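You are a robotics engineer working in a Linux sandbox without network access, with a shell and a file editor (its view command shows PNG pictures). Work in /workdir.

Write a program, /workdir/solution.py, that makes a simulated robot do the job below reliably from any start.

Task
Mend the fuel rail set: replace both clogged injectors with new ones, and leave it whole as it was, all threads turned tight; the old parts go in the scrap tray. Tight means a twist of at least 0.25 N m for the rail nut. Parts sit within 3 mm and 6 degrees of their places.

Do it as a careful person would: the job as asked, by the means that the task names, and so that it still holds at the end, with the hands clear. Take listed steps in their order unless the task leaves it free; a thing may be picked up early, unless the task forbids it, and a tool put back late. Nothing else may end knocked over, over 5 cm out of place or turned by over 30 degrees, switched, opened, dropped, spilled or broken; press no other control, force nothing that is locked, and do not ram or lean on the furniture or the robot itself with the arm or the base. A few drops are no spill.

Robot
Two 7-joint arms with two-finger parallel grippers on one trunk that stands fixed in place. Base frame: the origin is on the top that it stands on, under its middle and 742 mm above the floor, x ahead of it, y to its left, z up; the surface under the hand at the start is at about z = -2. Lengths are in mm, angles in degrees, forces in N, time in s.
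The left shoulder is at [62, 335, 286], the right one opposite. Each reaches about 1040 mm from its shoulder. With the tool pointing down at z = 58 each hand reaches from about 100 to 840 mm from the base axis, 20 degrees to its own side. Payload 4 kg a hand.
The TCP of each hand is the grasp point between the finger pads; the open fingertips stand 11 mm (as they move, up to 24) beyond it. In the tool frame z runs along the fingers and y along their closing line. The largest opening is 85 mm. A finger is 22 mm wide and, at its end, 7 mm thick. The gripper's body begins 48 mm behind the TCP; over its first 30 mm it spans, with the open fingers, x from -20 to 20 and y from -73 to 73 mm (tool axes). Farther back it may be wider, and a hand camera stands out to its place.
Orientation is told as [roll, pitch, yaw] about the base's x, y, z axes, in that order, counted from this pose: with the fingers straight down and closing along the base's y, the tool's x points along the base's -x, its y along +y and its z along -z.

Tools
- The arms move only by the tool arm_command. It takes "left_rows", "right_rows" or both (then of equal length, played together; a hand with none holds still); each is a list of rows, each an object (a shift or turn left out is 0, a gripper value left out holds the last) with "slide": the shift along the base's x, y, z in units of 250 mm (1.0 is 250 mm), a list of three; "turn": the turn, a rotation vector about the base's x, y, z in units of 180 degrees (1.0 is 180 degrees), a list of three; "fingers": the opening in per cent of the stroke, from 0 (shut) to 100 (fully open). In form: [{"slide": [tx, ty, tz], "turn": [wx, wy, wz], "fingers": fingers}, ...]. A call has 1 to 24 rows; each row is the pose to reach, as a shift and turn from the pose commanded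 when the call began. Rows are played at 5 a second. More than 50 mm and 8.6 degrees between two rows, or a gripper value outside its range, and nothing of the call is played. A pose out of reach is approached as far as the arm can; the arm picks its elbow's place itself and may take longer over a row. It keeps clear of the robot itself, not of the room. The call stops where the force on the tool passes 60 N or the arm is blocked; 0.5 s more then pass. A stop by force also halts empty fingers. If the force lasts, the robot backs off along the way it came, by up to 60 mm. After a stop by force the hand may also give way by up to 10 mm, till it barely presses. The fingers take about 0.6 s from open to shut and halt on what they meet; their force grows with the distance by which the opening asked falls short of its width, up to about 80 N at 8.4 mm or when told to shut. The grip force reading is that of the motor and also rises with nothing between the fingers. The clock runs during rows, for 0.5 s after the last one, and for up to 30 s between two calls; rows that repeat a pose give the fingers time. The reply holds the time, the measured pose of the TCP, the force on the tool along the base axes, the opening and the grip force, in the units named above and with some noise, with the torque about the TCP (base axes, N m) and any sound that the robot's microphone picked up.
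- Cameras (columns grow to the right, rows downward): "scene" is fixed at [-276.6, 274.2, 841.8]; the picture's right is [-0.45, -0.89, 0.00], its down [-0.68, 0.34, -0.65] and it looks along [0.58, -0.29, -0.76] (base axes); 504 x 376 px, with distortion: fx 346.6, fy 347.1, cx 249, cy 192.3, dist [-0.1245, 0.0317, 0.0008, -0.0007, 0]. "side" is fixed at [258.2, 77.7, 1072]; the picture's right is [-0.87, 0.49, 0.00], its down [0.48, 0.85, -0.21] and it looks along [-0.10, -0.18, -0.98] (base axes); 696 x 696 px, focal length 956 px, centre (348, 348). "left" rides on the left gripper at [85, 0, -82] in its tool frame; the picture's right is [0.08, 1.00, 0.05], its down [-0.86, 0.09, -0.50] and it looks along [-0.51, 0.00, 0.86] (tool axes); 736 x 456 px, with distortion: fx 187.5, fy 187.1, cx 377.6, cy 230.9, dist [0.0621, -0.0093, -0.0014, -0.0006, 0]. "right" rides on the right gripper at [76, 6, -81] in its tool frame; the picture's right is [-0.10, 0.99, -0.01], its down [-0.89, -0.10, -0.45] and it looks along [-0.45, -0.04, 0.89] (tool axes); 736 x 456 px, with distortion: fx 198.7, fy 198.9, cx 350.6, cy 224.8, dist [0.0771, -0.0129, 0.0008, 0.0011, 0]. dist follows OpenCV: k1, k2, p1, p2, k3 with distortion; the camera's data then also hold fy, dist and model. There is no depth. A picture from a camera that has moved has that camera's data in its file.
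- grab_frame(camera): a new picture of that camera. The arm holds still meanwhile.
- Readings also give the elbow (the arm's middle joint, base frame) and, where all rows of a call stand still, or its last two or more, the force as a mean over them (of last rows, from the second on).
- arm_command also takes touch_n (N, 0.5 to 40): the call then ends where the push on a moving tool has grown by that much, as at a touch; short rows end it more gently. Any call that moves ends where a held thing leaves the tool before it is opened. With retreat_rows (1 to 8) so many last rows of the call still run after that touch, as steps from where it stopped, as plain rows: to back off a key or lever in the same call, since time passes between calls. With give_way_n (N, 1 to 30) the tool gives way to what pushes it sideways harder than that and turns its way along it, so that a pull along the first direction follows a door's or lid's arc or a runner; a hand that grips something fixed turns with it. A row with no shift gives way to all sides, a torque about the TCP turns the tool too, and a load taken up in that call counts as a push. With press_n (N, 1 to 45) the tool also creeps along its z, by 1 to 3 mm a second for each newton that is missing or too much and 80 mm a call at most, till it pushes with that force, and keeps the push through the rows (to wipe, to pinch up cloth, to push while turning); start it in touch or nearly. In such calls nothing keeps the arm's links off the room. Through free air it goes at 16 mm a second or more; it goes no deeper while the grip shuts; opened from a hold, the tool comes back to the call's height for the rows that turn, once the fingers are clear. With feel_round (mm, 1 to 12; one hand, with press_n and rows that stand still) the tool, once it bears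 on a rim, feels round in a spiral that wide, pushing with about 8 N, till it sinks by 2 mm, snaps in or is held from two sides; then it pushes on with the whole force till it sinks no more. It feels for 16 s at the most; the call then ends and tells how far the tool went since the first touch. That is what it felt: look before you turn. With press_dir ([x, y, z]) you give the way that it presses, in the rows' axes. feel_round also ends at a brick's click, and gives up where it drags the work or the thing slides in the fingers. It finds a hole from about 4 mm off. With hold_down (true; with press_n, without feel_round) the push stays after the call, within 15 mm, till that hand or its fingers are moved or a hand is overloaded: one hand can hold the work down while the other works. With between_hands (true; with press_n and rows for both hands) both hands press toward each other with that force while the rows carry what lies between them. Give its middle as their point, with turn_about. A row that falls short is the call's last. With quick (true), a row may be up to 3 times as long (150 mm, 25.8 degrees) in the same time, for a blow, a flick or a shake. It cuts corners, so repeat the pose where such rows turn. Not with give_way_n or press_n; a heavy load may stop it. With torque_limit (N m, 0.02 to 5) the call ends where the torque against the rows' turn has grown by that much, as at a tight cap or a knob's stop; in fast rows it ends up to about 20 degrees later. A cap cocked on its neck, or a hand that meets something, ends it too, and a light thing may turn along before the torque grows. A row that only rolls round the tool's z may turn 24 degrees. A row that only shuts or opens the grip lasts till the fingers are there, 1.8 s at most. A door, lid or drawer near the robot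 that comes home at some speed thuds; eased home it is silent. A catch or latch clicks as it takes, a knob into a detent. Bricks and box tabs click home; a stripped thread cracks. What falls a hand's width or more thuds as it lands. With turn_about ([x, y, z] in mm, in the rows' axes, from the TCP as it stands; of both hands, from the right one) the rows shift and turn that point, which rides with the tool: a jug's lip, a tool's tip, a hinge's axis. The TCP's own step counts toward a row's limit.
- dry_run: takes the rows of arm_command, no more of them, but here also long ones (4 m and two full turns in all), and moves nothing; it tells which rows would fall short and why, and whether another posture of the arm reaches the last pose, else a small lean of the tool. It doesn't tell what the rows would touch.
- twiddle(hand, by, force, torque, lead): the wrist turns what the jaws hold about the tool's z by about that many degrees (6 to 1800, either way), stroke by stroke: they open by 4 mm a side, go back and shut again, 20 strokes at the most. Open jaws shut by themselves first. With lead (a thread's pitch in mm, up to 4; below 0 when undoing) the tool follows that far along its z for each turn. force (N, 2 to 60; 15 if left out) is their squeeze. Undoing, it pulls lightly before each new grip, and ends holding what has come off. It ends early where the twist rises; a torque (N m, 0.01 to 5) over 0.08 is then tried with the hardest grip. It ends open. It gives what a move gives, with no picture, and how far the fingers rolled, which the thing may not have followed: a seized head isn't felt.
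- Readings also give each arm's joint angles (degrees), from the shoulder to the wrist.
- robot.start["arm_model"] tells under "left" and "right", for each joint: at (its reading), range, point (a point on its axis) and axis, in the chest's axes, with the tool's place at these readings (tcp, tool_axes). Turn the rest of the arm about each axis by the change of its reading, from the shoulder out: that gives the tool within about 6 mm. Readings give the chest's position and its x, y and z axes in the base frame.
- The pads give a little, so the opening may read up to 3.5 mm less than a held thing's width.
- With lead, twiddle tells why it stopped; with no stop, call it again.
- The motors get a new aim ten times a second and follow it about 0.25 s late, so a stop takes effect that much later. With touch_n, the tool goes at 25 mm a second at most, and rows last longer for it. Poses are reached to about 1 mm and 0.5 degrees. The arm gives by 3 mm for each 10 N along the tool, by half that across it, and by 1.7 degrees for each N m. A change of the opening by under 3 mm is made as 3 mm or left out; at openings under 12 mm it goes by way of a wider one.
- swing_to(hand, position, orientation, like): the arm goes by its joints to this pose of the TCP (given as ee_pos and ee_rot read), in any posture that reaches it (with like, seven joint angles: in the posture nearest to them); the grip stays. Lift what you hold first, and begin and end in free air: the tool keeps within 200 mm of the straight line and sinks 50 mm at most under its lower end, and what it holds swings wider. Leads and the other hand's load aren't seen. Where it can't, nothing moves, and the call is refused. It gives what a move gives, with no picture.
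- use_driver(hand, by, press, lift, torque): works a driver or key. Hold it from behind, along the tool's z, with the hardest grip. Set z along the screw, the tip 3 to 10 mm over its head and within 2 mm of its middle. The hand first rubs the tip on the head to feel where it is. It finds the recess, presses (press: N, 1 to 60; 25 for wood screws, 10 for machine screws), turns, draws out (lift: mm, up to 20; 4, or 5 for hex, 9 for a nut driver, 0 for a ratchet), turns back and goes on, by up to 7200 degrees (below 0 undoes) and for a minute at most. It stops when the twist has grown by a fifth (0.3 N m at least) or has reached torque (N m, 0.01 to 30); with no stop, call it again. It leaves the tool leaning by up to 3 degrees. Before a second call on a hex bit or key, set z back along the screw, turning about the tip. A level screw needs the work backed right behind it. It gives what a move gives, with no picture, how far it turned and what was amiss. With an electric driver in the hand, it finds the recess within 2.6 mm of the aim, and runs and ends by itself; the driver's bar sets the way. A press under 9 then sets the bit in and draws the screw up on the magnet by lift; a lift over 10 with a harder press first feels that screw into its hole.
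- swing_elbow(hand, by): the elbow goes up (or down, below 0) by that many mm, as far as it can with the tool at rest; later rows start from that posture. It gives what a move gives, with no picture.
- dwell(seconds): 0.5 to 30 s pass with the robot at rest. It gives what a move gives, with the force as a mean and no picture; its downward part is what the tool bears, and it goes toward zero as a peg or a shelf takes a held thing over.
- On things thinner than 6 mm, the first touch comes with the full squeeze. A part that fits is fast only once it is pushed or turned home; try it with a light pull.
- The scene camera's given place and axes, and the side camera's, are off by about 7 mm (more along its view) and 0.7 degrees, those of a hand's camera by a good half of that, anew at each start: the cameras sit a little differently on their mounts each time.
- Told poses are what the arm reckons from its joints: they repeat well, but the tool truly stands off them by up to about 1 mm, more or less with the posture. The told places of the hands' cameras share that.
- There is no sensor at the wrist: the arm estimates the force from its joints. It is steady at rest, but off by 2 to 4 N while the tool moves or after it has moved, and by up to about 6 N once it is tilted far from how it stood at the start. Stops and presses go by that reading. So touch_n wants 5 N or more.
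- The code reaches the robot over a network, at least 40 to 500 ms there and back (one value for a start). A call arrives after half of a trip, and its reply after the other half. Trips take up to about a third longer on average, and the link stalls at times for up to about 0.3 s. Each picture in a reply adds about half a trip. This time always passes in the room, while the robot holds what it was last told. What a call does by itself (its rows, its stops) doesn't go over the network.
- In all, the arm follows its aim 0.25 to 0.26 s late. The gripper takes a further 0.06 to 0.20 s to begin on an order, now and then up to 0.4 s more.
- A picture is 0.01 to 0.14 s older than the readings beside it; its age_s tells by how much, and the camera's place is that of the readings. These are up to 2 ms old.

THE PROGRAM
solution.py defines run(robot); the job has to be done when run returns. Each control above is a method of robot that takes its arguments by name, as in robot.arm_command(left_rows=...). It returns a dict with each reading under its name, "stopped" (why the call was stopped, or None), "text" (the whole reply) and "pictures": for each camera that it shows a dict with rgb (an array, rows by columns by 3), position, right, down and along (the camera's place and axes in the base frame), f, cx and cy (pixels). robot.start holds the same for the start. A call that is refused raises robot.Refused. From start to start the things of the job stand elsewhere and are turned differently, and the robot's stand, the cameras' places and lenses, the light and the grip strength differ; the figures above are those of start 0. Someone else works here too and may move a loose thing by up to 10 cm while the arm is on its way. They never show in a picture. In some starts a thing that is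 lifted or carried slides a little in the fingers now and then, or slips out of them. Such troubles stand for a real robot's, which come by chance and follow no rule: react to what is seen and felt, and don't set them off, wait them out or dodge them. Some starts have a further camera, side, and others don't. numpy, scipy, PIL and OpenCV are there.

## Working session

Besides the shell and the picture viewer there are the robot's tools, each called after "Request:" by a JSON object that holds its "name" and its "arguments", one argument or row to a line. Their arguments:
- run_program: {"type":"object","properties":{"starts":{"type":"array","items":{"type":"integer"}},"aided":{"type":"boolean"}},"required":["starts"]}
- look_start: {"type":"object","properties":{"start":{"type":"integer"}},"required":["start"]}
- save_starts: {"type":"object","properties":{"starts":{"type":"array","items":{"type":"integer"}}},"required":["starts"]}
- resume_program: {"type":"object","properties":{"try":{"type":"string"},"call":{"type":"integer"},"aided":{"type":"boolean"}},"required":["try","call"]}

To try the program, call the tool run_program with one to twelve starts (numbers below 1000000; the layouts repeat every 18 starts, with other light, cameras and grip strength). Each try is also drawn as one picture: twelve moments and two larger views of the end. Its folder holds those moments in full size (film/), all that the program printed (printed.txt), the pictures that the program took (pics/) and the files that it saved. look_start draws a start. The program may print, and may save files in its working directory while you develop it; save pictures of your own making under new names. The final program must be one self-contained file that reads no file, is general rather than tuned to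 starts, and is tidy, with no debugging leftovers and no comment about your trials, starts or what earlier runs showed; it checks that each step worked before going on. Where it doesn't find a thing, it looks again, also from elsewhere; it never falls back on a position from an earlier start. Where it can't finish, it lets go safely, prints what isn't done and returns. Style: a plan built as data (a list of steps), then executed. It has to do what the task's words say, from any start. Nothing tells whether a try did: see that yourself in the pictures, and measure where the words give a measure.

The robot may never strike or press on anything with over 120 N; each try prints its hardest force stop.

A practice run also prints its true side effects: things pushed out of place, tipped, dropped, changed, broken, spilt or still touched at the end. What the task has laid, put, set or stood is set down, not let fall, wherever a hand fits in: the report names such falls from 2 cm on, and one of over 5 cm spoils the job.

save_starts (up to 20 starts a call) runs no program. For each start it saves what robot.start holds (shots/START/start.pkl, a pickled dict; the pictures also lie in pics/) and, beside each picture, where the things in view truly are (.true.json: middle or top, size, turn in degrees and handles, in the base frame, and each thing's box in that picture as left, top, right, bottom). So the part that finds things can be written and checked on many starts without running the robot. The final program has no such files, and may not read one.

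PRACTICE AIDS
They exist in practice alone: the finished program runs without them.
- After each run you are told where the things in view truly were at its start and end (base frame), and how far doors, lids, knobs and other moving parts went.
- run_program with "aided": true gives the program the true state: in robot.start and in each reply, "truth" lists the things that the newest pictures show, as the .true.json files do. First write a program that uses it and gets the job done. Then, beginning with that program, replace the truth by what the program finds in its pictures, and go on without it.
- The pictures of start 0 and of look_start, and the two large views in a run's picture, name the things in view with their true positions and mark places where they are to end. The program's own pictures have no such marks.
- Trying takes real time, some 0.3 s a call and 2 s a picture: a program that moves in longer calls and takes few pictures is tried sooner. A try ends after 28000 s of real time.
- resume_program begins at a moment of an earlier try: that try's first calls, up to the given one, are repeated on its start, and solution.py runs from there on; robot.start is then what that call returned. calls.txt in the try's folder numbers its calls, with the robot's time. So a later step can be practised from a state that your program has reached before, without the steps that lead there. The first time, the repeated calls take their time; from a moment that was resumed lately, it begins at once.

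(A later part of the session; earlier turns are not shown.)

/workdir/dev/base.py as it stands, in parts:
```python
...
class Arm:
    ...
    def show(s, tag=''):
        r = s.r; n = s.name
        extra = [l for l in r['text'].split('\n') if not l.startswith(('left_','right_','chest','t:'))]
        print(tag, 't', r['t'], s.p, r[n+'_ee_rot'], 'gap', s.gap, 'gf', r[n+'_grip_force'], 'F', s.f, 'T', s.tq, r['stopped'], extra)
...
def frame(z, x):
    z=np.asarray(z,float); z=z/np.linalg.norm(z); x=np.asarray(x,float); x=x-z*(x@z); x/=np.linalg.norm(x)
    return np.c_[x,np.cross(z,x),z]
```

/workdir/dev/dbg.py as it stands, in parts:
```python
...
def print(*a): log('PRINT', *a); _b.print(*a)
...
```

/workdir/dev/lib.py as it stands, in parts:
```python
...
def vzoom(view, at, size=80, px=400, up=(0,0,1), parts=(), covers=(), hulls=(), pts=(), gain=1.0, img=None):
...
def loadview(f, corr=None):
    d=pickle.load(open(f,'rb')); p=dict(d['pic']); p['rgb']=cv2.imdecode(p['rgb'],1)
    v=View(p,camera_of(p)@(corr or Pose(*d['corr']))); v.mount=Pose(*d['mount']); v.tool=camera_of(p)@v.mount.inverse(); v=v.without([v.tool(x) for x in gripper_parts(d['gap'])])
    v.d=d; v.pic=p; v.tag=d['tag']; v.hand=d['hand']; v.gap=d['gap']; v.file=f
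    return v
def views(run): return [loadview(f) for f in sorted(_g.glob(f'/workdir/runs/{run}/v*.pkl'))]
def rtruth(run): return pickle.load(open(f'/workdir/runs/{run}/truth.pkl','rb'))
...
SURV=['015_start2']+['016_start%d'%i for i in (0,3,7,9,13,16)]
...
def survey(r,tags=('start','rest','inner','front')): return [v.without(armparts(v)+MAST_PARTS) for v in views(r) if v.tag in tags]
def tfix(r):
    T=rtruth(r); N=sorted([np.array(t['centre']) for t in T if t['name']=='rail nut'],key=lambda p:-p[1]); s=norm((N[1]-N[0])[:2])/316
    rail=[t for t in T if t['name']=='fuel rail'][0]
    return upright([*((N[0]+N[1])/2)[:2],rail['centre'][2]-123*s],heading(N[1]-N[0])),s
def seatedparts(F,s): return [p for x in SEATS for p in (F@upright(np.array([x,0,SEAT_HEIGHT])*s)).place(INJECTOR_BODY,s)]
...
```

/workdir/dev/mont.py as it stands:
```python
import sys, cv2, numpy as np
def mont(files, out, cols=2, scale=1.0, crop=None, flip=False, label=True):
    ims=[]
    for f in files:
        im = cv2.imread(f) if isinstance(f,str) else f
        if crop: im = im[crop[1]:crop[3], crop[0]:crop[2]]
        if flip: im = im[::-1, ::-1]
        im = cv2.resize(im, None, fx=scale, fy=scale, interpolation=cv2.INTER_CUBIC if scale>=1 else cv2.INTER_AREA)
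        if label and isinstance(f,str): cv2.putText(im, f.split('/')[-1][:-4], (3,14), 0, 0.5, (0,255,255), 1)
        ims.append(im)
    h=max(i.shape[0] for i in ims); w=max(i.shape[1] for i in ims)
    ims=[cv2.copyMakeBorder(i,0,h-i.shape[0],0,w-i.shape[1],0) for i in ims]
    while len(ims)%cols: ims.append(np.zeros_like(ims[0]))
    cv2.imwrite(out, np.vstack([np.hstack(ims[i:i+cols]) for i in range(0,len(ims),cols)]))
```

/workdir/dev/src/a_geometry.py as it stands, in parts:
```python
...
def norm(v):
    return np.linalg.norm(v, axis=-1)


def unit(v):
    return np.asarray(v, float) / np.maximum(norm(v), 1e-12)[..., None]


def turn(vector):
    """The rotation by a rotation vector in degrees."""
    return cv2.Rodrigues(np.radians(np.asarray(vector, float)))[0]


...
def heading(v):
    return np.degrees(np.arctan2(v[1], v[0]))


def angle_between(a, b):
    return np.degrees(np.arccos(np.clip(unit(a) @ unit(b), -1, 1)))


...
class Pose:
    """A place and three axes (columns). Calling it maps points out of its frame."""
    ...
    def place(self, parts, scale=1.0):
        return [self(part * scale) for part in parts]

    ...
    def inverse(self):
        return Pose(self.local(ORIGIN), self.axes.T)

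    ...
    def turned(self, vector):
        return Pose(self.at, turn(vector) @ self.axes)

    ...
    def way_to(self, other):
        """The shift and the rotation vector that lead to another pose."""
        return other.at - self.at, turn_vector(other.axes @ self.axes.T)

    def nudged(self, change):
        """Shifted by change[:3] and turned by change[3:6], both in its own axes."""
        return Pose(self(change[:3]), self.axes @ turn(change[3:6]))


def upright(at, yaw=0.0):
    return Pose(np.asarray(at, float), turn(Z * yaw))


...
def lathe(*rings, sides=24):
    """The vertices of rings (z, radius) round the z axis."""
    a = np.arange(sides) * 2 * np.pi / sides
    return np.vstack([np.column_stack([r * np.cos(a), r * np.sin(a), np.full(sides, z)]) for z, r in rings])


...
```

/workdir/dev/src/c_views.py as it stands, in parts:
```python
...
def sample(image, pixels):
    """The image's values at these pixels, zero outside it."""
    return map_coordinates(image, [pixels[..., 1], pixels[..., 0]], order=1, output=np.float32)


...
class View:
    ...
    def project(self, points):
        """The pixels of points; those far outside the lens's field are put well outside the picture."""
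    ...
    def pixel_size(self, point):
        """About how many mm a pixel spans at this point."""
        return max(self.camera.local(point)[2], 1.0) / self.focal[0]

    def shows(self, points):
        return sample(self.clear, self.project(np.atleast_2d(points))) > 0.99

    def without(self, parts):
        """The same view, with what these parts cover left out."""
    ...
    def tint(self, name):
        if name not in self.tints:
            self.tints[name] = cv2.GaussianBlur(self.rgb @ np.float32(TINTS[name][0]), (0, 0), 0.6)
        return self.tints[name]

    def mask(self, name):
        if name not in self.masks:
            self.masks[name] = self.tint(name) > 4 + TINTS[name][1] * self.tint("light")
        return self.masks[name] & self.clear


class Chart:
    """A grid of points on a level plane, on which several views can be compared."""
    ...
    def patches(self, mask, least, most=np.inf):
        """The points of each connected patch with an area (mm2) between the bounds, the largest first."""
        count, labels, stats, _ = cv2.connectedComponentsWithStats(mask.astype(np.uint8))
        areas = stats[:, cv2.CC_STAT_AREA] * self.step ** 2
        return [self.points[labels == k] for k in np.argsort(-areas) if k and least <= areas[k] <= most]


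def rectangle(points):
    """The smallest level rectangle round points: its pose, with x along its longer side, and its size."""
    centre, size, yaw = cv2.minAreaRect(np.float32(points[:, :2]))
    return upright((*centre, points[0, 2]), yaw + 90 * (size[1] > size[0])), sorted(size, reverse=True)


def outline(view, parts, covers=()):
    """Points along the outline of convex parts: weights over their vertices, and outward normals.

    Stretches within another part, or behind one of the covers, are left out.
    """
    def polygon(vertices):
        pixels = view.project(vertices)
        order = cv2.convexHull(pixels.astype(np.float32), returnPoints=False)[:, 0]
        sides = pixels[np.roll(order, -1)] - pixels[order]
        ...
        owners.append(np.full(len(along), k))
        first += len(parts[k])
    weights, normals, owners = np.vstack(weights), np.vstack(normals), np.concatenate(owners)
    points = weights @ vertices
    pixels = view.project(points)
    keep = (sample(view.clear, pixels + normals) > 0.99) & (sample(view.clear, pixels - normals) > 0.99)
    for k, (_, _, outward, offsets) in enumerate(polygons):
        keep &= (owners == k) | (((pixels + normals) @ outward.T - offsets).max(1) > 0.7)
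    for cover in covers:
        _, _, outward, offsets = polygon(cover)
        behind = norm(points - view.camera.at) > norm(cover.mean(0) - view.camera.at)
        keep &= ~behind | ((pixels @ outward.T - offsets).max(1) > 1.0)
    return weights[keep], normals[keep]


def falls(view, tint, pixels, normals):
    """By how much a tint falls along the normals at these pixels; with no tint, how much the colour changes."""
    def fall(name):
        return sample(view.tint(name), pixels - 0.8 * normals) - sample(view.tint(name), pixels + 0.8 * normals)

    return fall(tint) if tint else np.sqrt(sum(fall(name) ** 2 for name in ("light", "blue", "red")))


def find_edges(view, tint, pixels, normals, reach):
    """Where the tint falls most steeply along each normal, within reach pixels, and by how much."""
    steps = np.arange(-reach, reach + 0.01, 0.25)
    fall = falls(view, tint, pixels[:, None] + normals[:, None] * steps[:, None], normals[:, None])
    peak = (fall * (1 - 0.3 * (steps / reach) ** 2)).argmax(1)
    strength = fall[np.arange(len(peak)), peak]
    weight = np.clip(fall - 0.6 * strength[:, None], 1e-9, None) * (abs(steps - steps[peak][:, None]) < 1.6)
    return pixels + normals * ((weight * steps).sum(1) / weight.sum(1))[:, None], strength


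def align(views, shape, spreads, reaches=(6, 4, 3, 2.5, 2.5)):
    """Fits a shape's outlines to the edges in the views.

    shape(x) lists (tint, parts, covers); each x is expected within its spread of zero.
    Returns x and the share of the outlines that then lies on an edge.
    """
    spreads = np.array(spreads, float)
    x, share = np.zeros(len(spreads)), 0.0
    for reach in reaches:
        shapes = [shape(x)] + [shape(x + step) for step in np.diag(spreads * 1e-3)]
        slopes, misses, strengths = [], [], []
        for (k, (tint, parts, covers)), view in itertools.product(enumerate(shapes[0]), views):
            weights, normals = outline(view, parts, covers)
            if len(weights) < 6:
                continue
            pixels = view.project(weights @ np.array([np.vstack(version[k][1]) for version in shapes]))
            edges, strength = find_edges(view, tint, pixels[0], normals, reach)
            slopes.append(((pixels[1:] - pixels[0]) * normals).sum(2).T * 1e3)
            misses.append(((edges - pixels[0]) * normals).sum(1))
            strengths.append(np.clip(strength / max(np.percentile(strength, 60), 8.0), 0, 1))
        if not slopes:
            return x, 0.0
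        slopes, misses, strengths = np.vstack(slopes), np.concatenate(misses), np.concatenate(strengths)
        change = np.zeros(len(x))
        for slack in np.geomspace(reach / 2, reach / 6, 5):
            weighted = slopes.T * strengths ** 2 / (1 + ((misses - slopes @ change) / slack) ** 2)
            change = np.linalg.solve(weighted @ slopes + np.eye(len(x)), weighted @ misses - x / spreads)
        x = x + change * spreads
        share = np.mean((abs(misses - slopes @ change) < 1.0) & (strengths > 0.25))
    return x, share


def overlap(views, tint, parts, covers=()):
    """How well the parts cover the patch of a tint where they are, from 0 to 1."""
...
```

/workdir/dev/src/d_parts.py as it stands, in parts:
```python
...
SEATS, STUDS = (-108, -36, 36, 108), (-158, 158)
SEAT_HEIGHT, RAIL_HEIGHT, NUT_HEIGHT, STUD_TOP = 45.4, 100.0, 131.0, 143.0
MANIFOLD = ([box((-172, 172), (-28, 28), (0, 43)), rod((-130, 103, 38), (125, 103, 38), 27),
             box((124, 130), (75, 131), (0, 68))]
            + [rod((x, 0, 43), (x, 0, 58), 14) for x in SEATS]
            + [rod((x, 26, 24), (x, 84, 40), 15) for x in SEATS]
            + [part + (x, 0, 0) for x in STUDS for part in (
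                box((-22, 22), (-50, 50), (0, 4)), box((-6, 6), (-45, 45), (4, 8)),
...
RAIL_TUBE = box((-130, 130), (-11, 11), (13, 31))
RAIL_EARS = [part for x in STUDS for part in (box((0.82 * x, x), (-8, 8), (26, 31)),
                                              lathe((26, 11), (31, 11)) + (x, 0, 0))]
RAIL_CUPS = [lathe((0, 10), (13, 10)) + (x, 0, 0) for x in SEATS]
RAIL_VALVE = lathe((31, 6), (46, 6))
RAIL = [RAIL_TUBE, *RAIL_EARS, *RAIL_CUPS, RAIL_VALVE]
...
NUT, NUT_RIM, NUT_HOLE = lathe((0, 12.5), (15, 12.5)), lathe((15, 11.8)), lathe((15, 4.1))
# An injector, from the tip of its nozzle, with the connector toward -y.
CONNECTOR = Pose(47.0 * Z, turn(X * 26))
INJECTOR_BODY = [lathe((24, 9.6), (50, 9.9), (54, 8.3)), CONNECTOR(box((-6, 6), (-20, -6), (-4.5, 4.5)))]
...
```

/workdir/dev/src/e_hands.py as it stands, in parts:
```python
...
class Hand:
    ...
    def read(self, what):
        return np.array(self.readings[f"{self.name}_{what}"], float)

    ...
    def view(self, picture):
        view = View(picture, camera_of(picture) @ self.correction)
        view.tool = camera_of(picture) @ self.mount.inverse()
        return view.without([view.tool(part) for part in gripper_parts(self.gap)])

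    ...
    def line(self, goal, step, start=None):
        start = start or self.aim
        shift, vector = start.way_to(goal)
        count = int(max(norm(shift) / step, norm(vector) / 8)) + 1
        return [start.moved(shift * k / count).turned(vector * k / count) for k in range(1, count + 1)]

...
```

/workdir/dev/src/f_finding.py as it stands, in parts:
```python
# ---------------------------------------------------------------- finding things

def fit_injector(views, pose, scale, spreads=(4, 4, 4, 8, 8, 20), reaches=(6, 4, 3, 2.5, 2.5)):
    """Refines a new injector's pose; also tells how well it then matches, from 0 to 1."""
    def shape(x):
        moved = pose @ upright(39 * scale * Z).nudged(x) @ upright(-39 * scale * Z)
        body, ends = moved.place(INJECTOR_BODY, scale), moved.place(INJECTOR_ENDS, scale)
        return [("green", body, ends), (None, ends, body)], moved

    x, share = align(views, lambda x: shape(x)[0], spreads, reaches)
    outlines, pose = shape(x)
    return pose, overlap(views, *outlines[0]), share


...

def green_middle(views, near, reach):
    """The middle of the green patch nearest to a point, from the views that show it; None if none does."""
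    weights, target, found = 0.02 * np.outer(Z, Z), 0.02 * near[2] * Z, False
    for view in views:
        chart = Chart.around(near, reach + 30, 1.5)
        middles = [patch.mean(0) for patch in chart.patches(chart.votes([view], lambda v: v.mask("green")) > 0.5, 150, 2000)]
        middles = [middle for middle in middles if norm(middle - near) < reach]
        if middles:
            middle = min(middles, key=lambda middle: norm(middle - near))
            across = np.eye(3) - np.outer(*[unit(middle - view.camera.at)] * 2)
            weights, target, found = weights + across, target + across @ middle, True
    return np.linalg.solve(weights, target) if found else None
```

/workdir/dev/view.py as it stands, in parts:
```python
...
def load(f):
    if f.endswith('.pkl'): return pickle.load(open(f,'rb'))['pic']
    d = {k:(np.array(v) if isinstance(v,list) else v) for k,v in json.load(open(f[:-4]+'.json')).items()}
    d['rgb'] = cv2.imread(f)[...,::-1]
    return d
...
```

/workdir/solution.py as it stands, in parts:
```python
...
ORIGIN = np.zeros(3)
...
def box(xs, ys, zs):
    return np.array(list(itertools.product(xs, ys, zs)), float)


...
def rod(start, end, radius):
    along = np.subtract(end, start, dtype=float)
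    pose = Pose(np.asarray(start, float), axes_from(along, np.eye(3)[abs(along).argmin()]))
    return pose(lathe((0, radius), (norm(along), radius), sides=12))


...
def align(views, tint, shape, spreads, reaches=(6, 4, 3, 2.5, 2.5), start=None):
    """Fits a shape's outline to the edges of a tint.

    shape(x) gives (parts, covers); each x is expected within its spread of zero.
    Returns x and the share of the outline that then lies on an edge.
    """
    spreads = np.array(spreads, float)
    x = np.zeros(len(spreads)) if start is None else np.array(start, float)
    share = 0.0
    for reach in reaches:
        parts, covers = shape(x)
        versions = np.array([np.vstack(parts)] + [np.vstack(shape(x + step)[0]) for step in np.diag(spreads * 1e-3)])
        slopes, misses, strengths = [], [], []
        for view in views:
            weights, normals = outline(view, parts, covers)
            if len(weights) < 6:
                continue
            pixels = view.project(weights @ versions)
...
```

View /workdir/v/a.jpg

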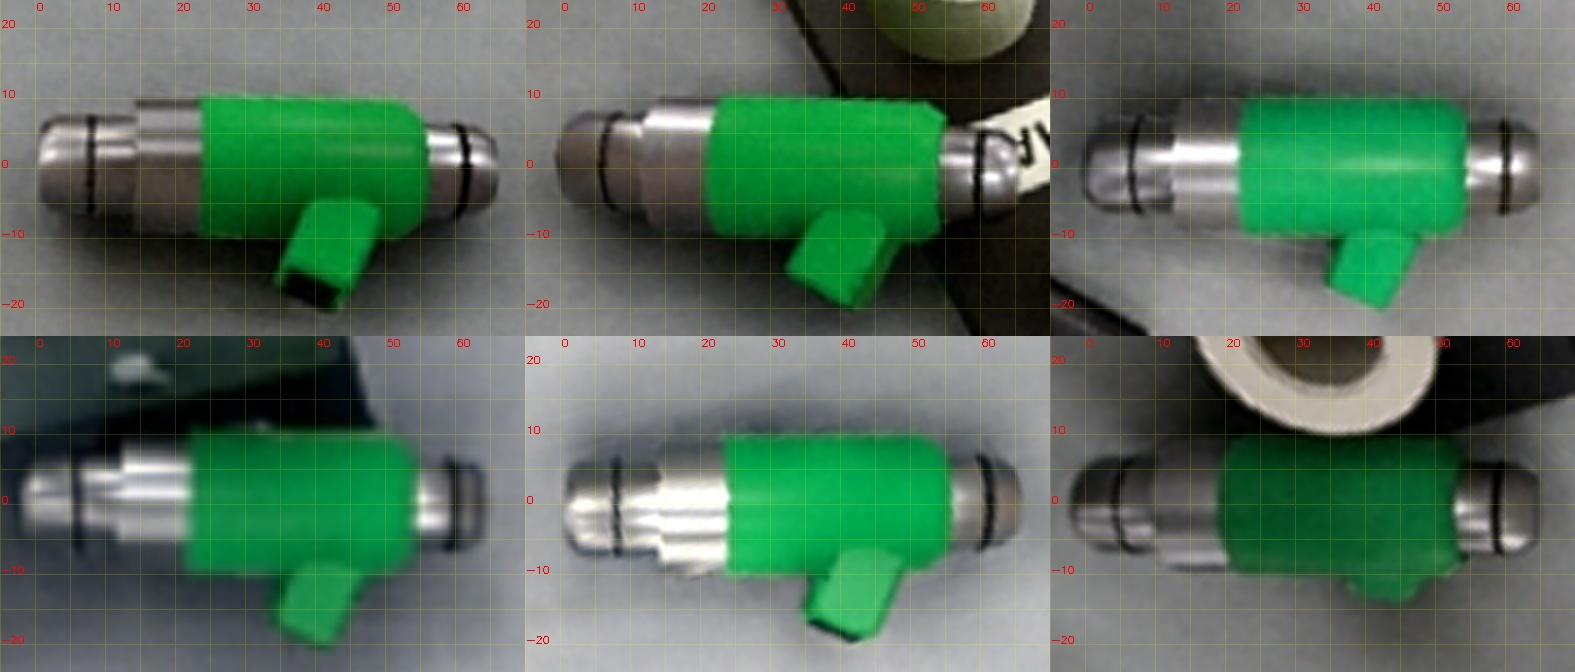

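```bash
cd /workdir/dev; python3 - <<'E'
p='src/c_views.py'; s=open(p).read()
a=s.index("    for cover in covers:\n        _, _, outward"); b=s.index("    return weights[keep]")
s=s[:a]+'''    for cover in covers:
        keep &= ~hidden(points, view.camera.at, cover)
'''+s[b:]
s=s.replace('''def outline(view''','''def hidden(points, eye, cover):
    """Which points a convex part hides from an eye."""
    faces = ConvexHull(cover).equations
    at_eye, at_points = faces[:, :3] @ eye + faces[:, 3], points @ faces[:, :3].T + faces[:, 3]
    crossings = at_eye / (at_eye - at_points + 1e-12)
    enters = np.where(at_eye > at_points, crossings, 0).max(1)
    leaves = np.where(at_eye > at_points, np.inf, crossings).min(1)
    return (enters < leaves) & (enters < 1 - 1 / norm(points - eye))


def outline(view''')
a=s.index("def falls("); b=s.index("def find_edges")
s=s[:a]+'''def falls(view, tint, pixels, normals):
    """By how much a tint falls along the normals; "any" takes any change of colour, "line" a dark line."""
    def at(name, offset):
        return sample(view.tint(name), pixels + offset * normals)

    if tint == "line":
        return np.minimum(at("light", -1.8), at("light", 1.8)) - at("light", 0)
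    if tint == "any":
        return np.sqrt(sum((at(name, -0.8) - at(name, 0.8)) ** 2 for name in ("light", "blue", "red")))
    return at(tint, -0.8) - at(tint, 0.8)


'''+s[b:]
s=s.replace('''    Returns x and the share of the outlines that then lies on an edge.''','''    Returns x and, for each outline, the share of it that then lies on an edge.''')
s=s.replace("    x, share = np.zeros(len(spreads)), 0.0\n","    x = np.zeros(len(spreads))\n    shares = np.zeros(len(shape(x)))\n")
s=s.replace("slopes, misses, strengths = [], [], []","slopes, misses, strengths, owners = [], [], [], []")
s=s.replace("8.0), 0, 1))\n","8.0), 0, 1))\n            owners += [k] * len(weights)\n").replace("            return x, 0.0\n","            break\n")
s=s.replace('''        share = np.mean((abs(misses - slopes @ change) < 1.0) & (strengths > 0.25))
    return x, share''','''        on_edge = (abs(misses - slopes @ change) < 1.0) & (strengths > 0.35)
        shares = np.bincount(owners, on_edge, len(shares)) / np.maximum(np.bincount(owners, None, len(shares)), 1)
    return x, shares''').replace("if len(weights) < 6:","if len(weights) < 4:")
open(p,'w').write(s)
E
cat > t3.py <<'E'
from lib import *
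O=pickle.load(open('/tmp/inj.pkl','rb')); A=[]
def inj(d):
    con=Pose(np.array([0,0,45.6+d[4]]),turn(X*(23+d[5])))
    return ([lathe((22.3+d[0],10+d[1]),(51+d[2],10+d[1]),(54,7.5+d[3])),con(box((-6-d[6],6+d[6]),(-19.6-d[7],-6),(-4.6-d[8],4.6+d[8])))],
      [lathe((0+d[9],5),(2.5+d[9],6.8+d[10]),(13,6.8+d[10])),lathe((13,9.2+d[11]),(22.3+d[0],9.2+d[11])),lathe((54,6.5+d[12]),(61+d[13],6.5+d[12]),(64+d[13],4.3))],[lathe((7+d[14],7)),lathe((59.5+d[15],6.7))],[con(box((-5.5,5.5),(-20-d[7],-19-d[7]),(-4,4)))])
for k in (0,1,3,4,5,6,8,9,11,12,13):
    r,fs,at,ax=O[k]; P=Pose(at,ax); F,s=tfix(r); G=[loadview(f).without(seatedparts(F,s)) for f in fs]
    def shape(x):
        Q=P@upright(39*s*Z).nudged(x[:6])@upright(-39*s*Z); b,e,o,f=[Q.place(p,s) for p in inj(x[6:])]
        return [("green",b,e+f),("any",e,b),("line",o,b+e)]
    x,q=align(G,shape,[3,3,3,5,5,15]+[1,.5,1,1,1,4,.7,.7,.5,1,.5,.5,.5,1,1,1],(4,3,3,2.5,2.5,2.5,2.5)); print(x[:6],q); A.append(x[6:])
print(np.median(A,0)); print(np.std(A,0))
E
python3 t3.py
```

```text
[-0.56 -0.22  0.55  1.12 -1.94 -0.52] [0.84 0.58 0.76]
[-0.1  -0.3   0.19 -0.16 -0.87 -1.44] [0.83 0.65 0.76]
[-0.04 -0.35  0.96  1.59  1.71 -1.98] [0.86 0.48 0.79]
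[ 0.48 -0.09  0.7   0.94  1.36 -5.28] [0.9  0.54 0.75]
[ 0.13 -0.    0.35 -1.19  1.42  0.57] [0.93 0.46 0.33]
[ 1.1   0.24 -0.05  1.74 -7.29 -2.17] [0.92 0.51 0.79]
[ 0.28 -0.05  0.44 -0.8  -2.36 -1.46] [0.87 0.69 0.72]
[ 0.2  -0.08  0.35 -0.57 -2.42 -6.63] [0.87 0.49 0.88]
[-0.32 -0.07  0.22  1.44  1.25 -1.08] [0.96 0.5  0.61]
[ 0.13  0.07  0.21  1.03 -1.95  0.45] [0.96 0.47 0.85]
[-0.22  0.01  0.22  1.33  0.07  0.72] [0.7  0.71 0.74]
[ 0.81 -0.15 -0.25 -0.05  0.34  0.42  0.   -0.21  0.05  0.78 -0.52 -0.55 -0.15 -1.12  0.77  0.01]
[0.32 0.18 0.11 0.37 0.19 0.79 0.12 0.19 0.16 0.63 0.33 0.44 0.19 1.44 0.34 0.21]
```

```bash
cd /workdir/dev; python3 - <<'E'
p='src/d_parts.py'; s=open(p).read()
s=s[:s.index("CONNECTOR =")]+'''CONNECTOR = Pose(46.0 * Z, turn(X * 23.5))
INJECTOR_BODY = [lathe((23, 9.9), (50.8, 9.9), (54, 7.5)), CONNECTOR(box((-6, 6), (-19.4, -6), (-4.6, 4.6)))]
INJECTOR_ENDS = [lathe((0.5, 5), (3, 6.5), (13.5, 6.5)), lathe((13.5, 8.9), (23, 8.9)),
                 lathe((54, 6.4), (61, 6.4), (64, 4.3))]
INJECTOR_RINGS = [lathe((7.8, 6.8)), lathe((59.5, 6.7))]
INJECTOR_SOCKET = [CONNECTOR(box((-5.5, 5.5), (-19.8, -18.8), (-4, 4)))]
INJECTOR = INJECTOR_BODY + INJECTOR_ENDS
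BODY_MIDDLE = 39.0
'''
open(p,'w').write(s)
p='src/f_finding.py'; s=open(p).read()
a=s.index("def fit_injector"); b=s.index("def green_middle")
s=s[:a]+'''def injector_outlines(pose, scale):
    body, ends = pose.place(INJECTOR_BODY, scale), pose.place(INJECTOR_ENDS, scale)
    return [("green", body, ends + pose.place(INJECTOR_SOCKET, scale)), ("any", ends, body),
            ("line", pose.place(INJECTOR_RINGS, scale), body + ends)]


def about_middle(pose, scale, change):
    """An injector's pose, nudged about the middle of its body."""
    middle = upright(BODY_MIDDLE * scale * Z)
    return pose @ middle.nudged(change) @ middle.inverse()


def injector_overlap(views, pose, scale):
    return overlap(views, *injector_outlines(pose, scale)[0])


def fit_injector(views, pose, scale):
    """Refines a new injector's pose; also tells how well it then matches, from 0 to 1."""
    x, shares = align(views, lambda x: injector_outlines(about_middle(pose, scale, x), scale), (4, 4, 4, 5, 5, 20))
    pose = about_middle(pose, scale, x)
    return pose, 0.6 * injector_overlap(views, pose, scale) + shares @ (0.2, 0.1, 0.1)


def injector_pose(views, middle, scale):
    """As fit_injector, for one whose green body is about here, whichever way it lies or stands."""
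    def best_fits(guesses, count):
        different = []
        for guess in sorted(guesses, key=lambda pose: -injector_overlap(views, pose, scale)):
            if len(different) < count and all(norm(guess.way_to(other)[1]) > 35 for other in different):
                different.append(guess)
        return [fit_injector(views, guess, scale) for guess in different]

    rests = [turn(Y * 90) @ turn(Z * roll) for roll in (10, 170, 270)] + [np.eye(3)]
    fits = best_fits([Pose(middle - axes @ (0, -2, BODY_MIDDLE) * scale, axes)
                      for axes in (turn(Z * yaw) @ rest for yaw in range(0, 360, 15) for rest in rests)], 4)
    likeliest = max(fits, key=lambda fit: fit[1])[0]
    for end_for_end in (0, 180):
        pose = about_middle(likeliest, scale, (0, 0, 0, 0, end_for_end, 0))
        fits += best_fits([pose @ upright(ORIGIN, roll) for roll in range(0, 360, 15)], 2)
    return max(fits, key=lambda fit: fit[1])


'''+s[b:]
open(p,'w').write(s)
E
cat > t2.py <<'E'
from lib import *
import lib,time
ims=[]; OUT=[]; FITS=[]
_f=lib.fit_injector
def spy(*a): r=_f(*a); FITS.append(r); return r
lib.fit_injector=spy
for r in SURV:
    V=[v for v in views(r) if isinstance(v.tag,tuple) and v.tag[0]!='rail nut']; F,s=tfix(r)
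    for n in sorted({tuple(v.tag[1]) for v in V}):
        G=[v.without(seatedparts(F,s)) for v in V if tuple(v.tag[1])==n]; t=time.time(); o=[]
        for g in [G]+[[v] for v in G]:
            FITS.clear(); m=green_middle(g,np.array([n[0]+5,n[1]-5,F.at[2]+10]),50); Q,q=injector_pose(g,m,s)
            if g is G: P=Q
            o.append('%.2f/%.2f/%d'%(q,max(f[1] for f in FITS if f[0].axes[:,2]@Q.axes[:,2]<0),norm(Q.way_to(P)[1])))
        print(r[4:],P(np.array([0,-5,32])*s)-n,'h %.1f tilt %.1f droop %.1f'%(P((0,0,39*s))[2]-F.at[2],angle_between(P.axes[:,2],Z),90-angle_between(P.axes[:,1],Z)),o,'%.1fs'%(time.time()-t))
        OUT.append((r,[v.file for v in G],P.at,P.axes))
pickle.dump(OUT,open('/tmp/inj.pkl','wb'))
E
python3 t2.py
```

```text
start2 [-0.   0.3 -0.2] h 12.9 tilt 82.0 droop 17.9 ['0.86/0.65/0', '0.78/0.76/18', '0.88/0.70/2'] 1.5s
start2 [-0.65 -0.08 -1.25] h 9.9 tilt 89.6 droop 17.1 ['0.89/0.66/0', '0.90/0.68/3', '0.88/0.71/9'] 1.4s
start0 [ 3.55  1.88 -3.7 ] h 5.8 tilt 89.7 droop -10.2 ['0.86/0.75/0', '0.86/0.75/0'] 0.7s
start0 [-1.67  1.09 -1.22] h 9.6 tilt 94.3 droop 11.9 ['0.82/0.69/0', '0.88/0.74/0', '0.85/0.75/4'] 1.2s
start3 [ 0.24  0.32 -0.77] h 10.9 tilt 90.7 droop -6.8 ['0.85/0.66/0', '0.88/0.73/11', '0.85/0.71/3'] 1.3s
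start3 [-1.5  -0.23 -0.25] h 11.1 tilt 88.6 droop 8.1 ['0.83/0.69/0', '0.84/0.71/1', '0.85/0.71/3'] 1.3s
start7 [-0.37  1.5  -4.2 ] h 11.9 tilt 88.0 droop 26.1 ['0.85/0.70/0', '0.84/0.74/2', '0.87/0.67/2'] 1.3s
start7 [-1.23  0.27 -1.34] h 9.1 tilt 88.9 droop -32.3 ['0.90/0.67/0', '0.87/0.72/4', '0.91/0.67/1'] 1.4s
start9 [-0.86 -0.16 -2.02] h 7.2 tilt 89.9 droop 6.6 ['0.86/0.73/0', '0.85/0.72/2', '0.87/0.73/6'] 1.3s
start9 [-0.01  0.35 -0.88] h 8.1 tilt 90.6 droop 4.6 ['0.89/0.70/0', '0.88/0.78/2', '0.89/0.73/5'] 1.3s
start13 [1.26 0.15 1.2 ] h 39.8 tilt 0.5 droop -0.2 ['0.75/0.50/0', '0.55/0.52/137', '0.56/0.51/96'] 1.3s
start13 [-0.59 -0.14  0.35] h 10.7 tilt 87.5 droop -9.8 ['0.88/0.68/0', '0.87/0.73/2', '0.92/0.68/2'] 1.3s
start16 [ 0.32 -1.05  0.84] h 12.0 tilt 90.0 droop 7.2 ['0.91/0.74/0', '0.88/0.78/5', '0.90/0.73/0'] 1.4s
start16 [ 0.42 -0.22  1.65] h 16.9 tilt 90.0 droop 19.3 ['0.85/0.66/0', '0.90/0.73/0', '0.87/0.70/1'] 1.4s
```

```bash
cd /workdir/dev; cat >> src/f_finding.py <<'E'


def green_places(views, table):
    """Places on the table where the views agree that something green lies or stands, the likeliest first."""
    places = []
    for height in (10, 38):
        chart = Chart(*WORK_AREA, table + height, 2.5)
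        votes = chart.votes(views, lambda view: view.mask("green"))
        places += [(len(patch) * level, patch.mean(0)) for level in (0.3, 0.6) for patch in chart.patches(votes > level, 100, 2500)]
    chosen = []
    for _, place in sorted(places, key=lambda place: -place[0]):
        if all(norm((place - other)[:2]) > 28 for other in chosen):
            chosen.append(place)
    return chosen


def nut_outlines(place, scale):
    return [("any", [place + NUT_RIM * scale], []), ("dark", [place + NUT_HOLE * scale], [])]


def rail_outline(pose, scale, covers=()):
    return "blue", pose.place([RAIL_TUBE, *RAIL_EARS, *RAIL_CUPS], scale), [pose(RAIL_VALVE * scale), *covers]


def rough_rail(views, height):
    """The middle and direction of the long blue patch at this height, and its length; None without one."""
    chart = Chart(*WORK_AREA, height, 2.5)
    blue = cv2.dilate(np.uint8(chart.votes(views, lambda view: view.mask("blue")) > 0.55), np.ones((7, 7)))
    for pose, (length, width) in map(rectangle, chart.patches(blue, 4000)):
        if 250 < length < 420 and width < 80:
            return pose, length
    return None


def find_set(views):
    """The manifold's frame and the scale of the set, from the mounted rail; None if it isn't seen."""
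    rough = rough_rail(views, RAIL_HEIGHT + 20)
    if rough is None:
        return None
    pose = rough[0] if rough[0].axes[0, 1] > 0 else rough[0].turned(Z * 180)

    def rail(x):
        return pose.nudged((*x[:3], 0, 0, x[3])) @ upright(-22 * x[4] * Z)

    def shape(x):
        nuts = [rail(x)(np.array([stud, 0, 32]) * x[4]) for stud in STUDS]
        return [rail_outline(rail(x), x[4], [nut + NUT * x[4] for nut in nuts])] + [
            outline for nut in nuts for outline in nut_outlines(nut, x[4])]

    fits = []
    for start in ((0, 0, 0, 0, scale) for scale in (0.92, 0.97, 1.02, 1.07)):
        x, shares = align(views, lambda x: shape(x + start), (8, 5, 8, 2, 0.04))
        fits.append((shares[0] + shares[1:].mean(), x + start))
    x = max(fits, key=lambda fit: fit[0])[1]
    return rail(x) @ upright(-RAIL_HEIGHT * x[4] * Z), x[4]


def find_tray(views, table):
    """The scrap tray's pose and its half sides and height; None if it isn't seen."""
    chart = Chart(*WORK_AREA, table + 15, 2.5)
    for patch in chart.patches(chart.votes(views, lambda view: view.mask("red")) > 0.55, 6000, 40000):
        pose, size = rectangle(patch)
        if size[0] < 1.5 * size[1]:
            start = np.array([0, 0, 0, size[0] / 2 - 2, size[1] / 2 - 2, 35])

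            def tray(x):
                return pose.nudged((x[0], x[1], -15, 0, 0, x[2]))

            def shape(x):
                return [("red", [tray(x)(box((-x[3], x[3]), (-x[4], x[4]), (0, x[5])))], [])]

            x = start + align(views, lambda x: shape(x + start), (8, 8, 5, 8, 8, 3), (8, 6, 4, 3, 3))[0]
            return tray(x), x[3:]
    return None


def find_holder(views, table, scale):
    """The pose of the spares holder, a black plate with two pale sockets; None if it isn't seen."""
    def black(view):
        light = view.tint("light")
        return (light < 0.55 * cv2.medianBlur(np.uint8(light.clip(0, 255)), 91)) & view.clear

    chart = Chart(*WORK_AREA, table + 4, 2.5)
    plates = cv2.morphologyEx(np.uint8(chart.votes(views, black) > 0.4), cv2.MORPH_CLOSE, np.ones((11, 11)))
    fits = []
    for pose, (length, _) in map(rectangle, chart.patches(plates, 1200, 9000)):
        def shape(x):
            holder = pose.nudged((x[0], x[1], -4, 0, 0, x[2]))
            sockets = holder.place(HOLDER[1:], scale)
            return [("dark", holder.place(HOLDER[:1], scale), sockets), ("light", sockets, [])]

        if 70 < length < 160:
            x, shares = align(views, shape, (8, 8, 8))
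            fits.append((shares.min(), pose.nudged((x[0], x[1], -4, 0, 0, x[2]))))
    quality, pose = max(fits, key=lambda fit: fit[0], default=(0, None))
    return pose if quality > 0.3 else None


def find_leaflet(views, frame):
    """The space that the leaflet takes up behind the manifold, from print that two views both show.

    If too little of it is matched, that is all the space in which it may stand.
    """
    sheet = frame @ Pose(180 * Y, turn(X * (90 - LEAFLET_LEAN)))
    grid = sheet(Chart((-450, 450), (0, 340), 0, 1.0).points)
    sift, features, points = cv2.SIFT_create(contrastThreshold=0.02), [], []
    for view in views:
        pixels = view.project(grid)
        clear = cv2.erode(np.uint8(sample(view.clear, pixels) > 0.99), np.ones((9, 9)))
        spots, descriptors = sift.detectAndCompute(np.uint8(sample(view.tint("light"), pixels).clip(0, 255)), clear)
        if len(spots) > 2:
            rays = unit([grid[round(spot.pt[1]), round(spot.pt[0])] - view.camera.at for spot in spots])
            features.append((view.camera.at, rays, descriptors))
    for (eye, rays, descriptors), (other_eye, other_rays, others) in itertools.combinations(features, 2):
        for best, second in cv2.BFMatcher().knnMatch(descriptors, others, k=2):
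            a, b = rays[best.queryIdx], other_rays[best.trainIdx]
            if best.distance < 0.8 * second.distance and angle_between(a, b) > 8:
                along, other_along, miss = np.linalg.solve(np.column_stack([a, -b, unit(np.cross(a, b))]), other_eye - eye)
                if abs(miss) < 6 and min(along, other_along) > 0:
                    points.append(eye + along * a)
    points = np.array([point for point in points if 15 < frame.local(point)[2] < 320]).reshape(-1, 3)
    best = np.zeros((0, 3))
    for yaw, foot in itertools.product(range(-24, 25), range(100, 320, 3)):
        stand = frame @ upright(foot * Y, yaw)
        local = stand.local(points)
        on_sheet = local[abs(local[:, 1] - local[:, 2] * np.tan(np.radians(LEAFLET_LEAN))) < 6]
        if len(on_sheet) > len(best):
            best, pose = on_sheet, stand
    if len(best) < 25:
        return (frame @ upright(125 * Y))(LEAFLET * (400, 1, 1))
    left, right = np.percentile(best[:, 0], (0.5, 99.5))
    half = max((right - left) / 2 + 35, LEAFLET_WIDTH - (right - left) / 2)
    return (pose @ upright((left + right) / 2 * X))(LEAFLET * (half, 1, 1))
E
python3 - <<'E'
p='src/f_finding.py'; s=open(p).read()
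s=s.replace("finding things\n\n","finding things\n\nWORK_AREA = (-80, 680), (-620, 620)\n\n\n")
open(p,'w').write(s)
open('src/d_parts.py','a').write('''
# The spares holder, from the table under its middle.
HOLDER = [box((-56, 56), (-21, 21), (0, 4))] + [rod((x, 0, 4), (x, 0, 17), 13) for x in (-31, 31)]

# The leaflet's stand, from the middle of its front edge; x runs from -1 to 1 over its width.
LEAFLET = np.vstack([box((-1, 1), (-8, 215), (0,)), box((-1, 1), (150, 215), (297,))])
LEAFLET_LEAN, LEAFLET_WIDTH = 28.0, 430.0
''')
E
cat > t4.py <<'E'
from lib import *
import time
ims=[]
for r in SURV:
    V=survey(r); F0,s0=tfix(r); T=rtruth(r); t=time.time()
    F,s=find_set(V); z=F.at[2]; print(r,'set',np.r_[F0.way_to(F)][[0,1,2,5]],'%.4f'%(s-s0),'%.1fs'%(time.time()-t),end=' '); t=time.time()
    L=find_leaflet(V,F); lf=min([t for t in T if t['name']=='leaflet'],key=lambda t:t['centre'][0]); LP=upright([*lf['centre'][:2],z],lf['yaw'])
    print('leaf',(LP.local(L[[0,2]])[:,:2]-np.array([[-1,-1],[1,-1]])*lf['size'][:2]/2).ravel().round(),'%.1fs'%(time.time()-t),end=' '); t=time.time()
    W=[v.without([L]+seatedparts(F,s)+(F@upright(100*s*Z)).place(RAIL,s)) for v in V]
    tp,th=find_tray(W,z); tt=[t for t in T if t['name']=='scrap tray'][0]; print('tray',(tp.at-tt['centre'])[:2].round(),(th*[2,2,1]-tt['size']).round(),round((heading(tp.axes[:,0])-tt['yaw']+45)%90-45))
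    I=[np.array(t['centre']) for t in T if t['name']=='port injector' and t['centre'][2]<55]
    print('    green',[(p.round().tolist(),round(min(norm((p-i)[:2]) for i in I))) for p in green_places(W,z)],end=' ')
    H=find_holder([v.without(F.place(MANIFOLD,s)) for v in W],z,s); print(H and (F.local(H.at)/s,heading(F.axes.T@H.axes[:,0]).round()),'%.1fs'%(time.time()-t))
    if H:
        A=sorted([v for v in views(r) if v.shows(H(HOLDER[0])).all()],key=lambda v:v.pixel_size(H.at))
        ims+=[vzoom(v,H.at,140,380,hulls=H.place(HOLDER,s)) for v in A[:1]]
mont(ims,'../v/a.jpg',4)
E
python3 t4.py
```

```text
015_start2 set [-0.48 -0.51 -0.43 -0.43] 0.0010 0.9s leaf [-18.  -4.  30.  -9.] 0.9s tray [-3. -2.] [-1. -0. -0.] -1
    green [([431.0, 411.0, 5.0], 10), ([340.0, 385.0, 5.0], 6), ([419.0, 383.0, 33.0], 37)] None 0.5s
016_start0 set [-1.31 -0.71  2.   -0.18] -0.0003 0.9s leaf [-23.   1.  31.  -3.] 0.8s tray [-2. -1.] [-2.  3. -1.] 0
    green [([26.0, 205.0, 10.0], 8), ([283.0, 143.0, 10.0], 6)] (array([-281.17,   -0.66,    0.  ]), np.float64(94.0)) 0.5s
016_start3 set [-0.11 -0.56  0.78 -0.21] -0.0034 0.9s leaf [-24.  -1.  21.  -6.] 0.7s tray [-1. -1.] [-2. -1.  1.] 0
    green [([208.0, 429.0, 4.0], 10), ([190.0, 60.0, 4.0], 8)] None 0.5s
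016_start7 set [ 0.44 -0.2  -0.27  0.22] 0.0016 0.9s leaf [-42.  -2.  40.  -4.] 0.8s tray [3. 1.] [-2. -2. -1.] 0
    green [([181.0, 183.0, 3.0], 11), ([353.0, 354.0, 3.0], 10), ([347.0, 327.0, 31.0], 19)] (array([-286.61,   -1.82,    0.  ]), np.float64(90.0)) 0.5s
016_start9 set [-0.19  1.26 -1.15 -0.4 ] -0.0011 0.9s leaf [-22.  -2.  23.  -5.] 0.8s tray [-2. -0.] [ 2.  0. -4.] -1
    green [([412.0, 296.0, 1.0], 4), ([147.0, 321.0, 1.0], 8), ([159.0, 275.0, 29.0], 43)] (array([-287.15,   -1.83,    0.  ]), np.float64(-89.0)) 0.5s
016_start13 set [ 0.96 -1.54 -0.89  0.25] 0.0010 0.9s leaf [-33.  -3.  25.  -9.] 1.0s tray [ 3. -3.] [-1.  0. -2.] 0
    green [([323.0, 127.0, 33.0], 5), ([376.0, 240.0, 5.0], 8)] (array([-275.37,   -0.14,    0.  ]), np.float64(-90.0)) 0.6s
016_start16 set [-0.16 -1.69  4.02  0.06] -0.0078 0.9s leaf [-25.  -8.  22.  -8.] 0.9s tray [1. 1.] [-5. -3.  2.] 0
    green [([244.0, 353.0, 10.0], 10), ([132.0, 115.0, 10.0], 8)] (array([-252.71,    4.44,    0.  ]), np.float64(-90.0)) 0.5s
```

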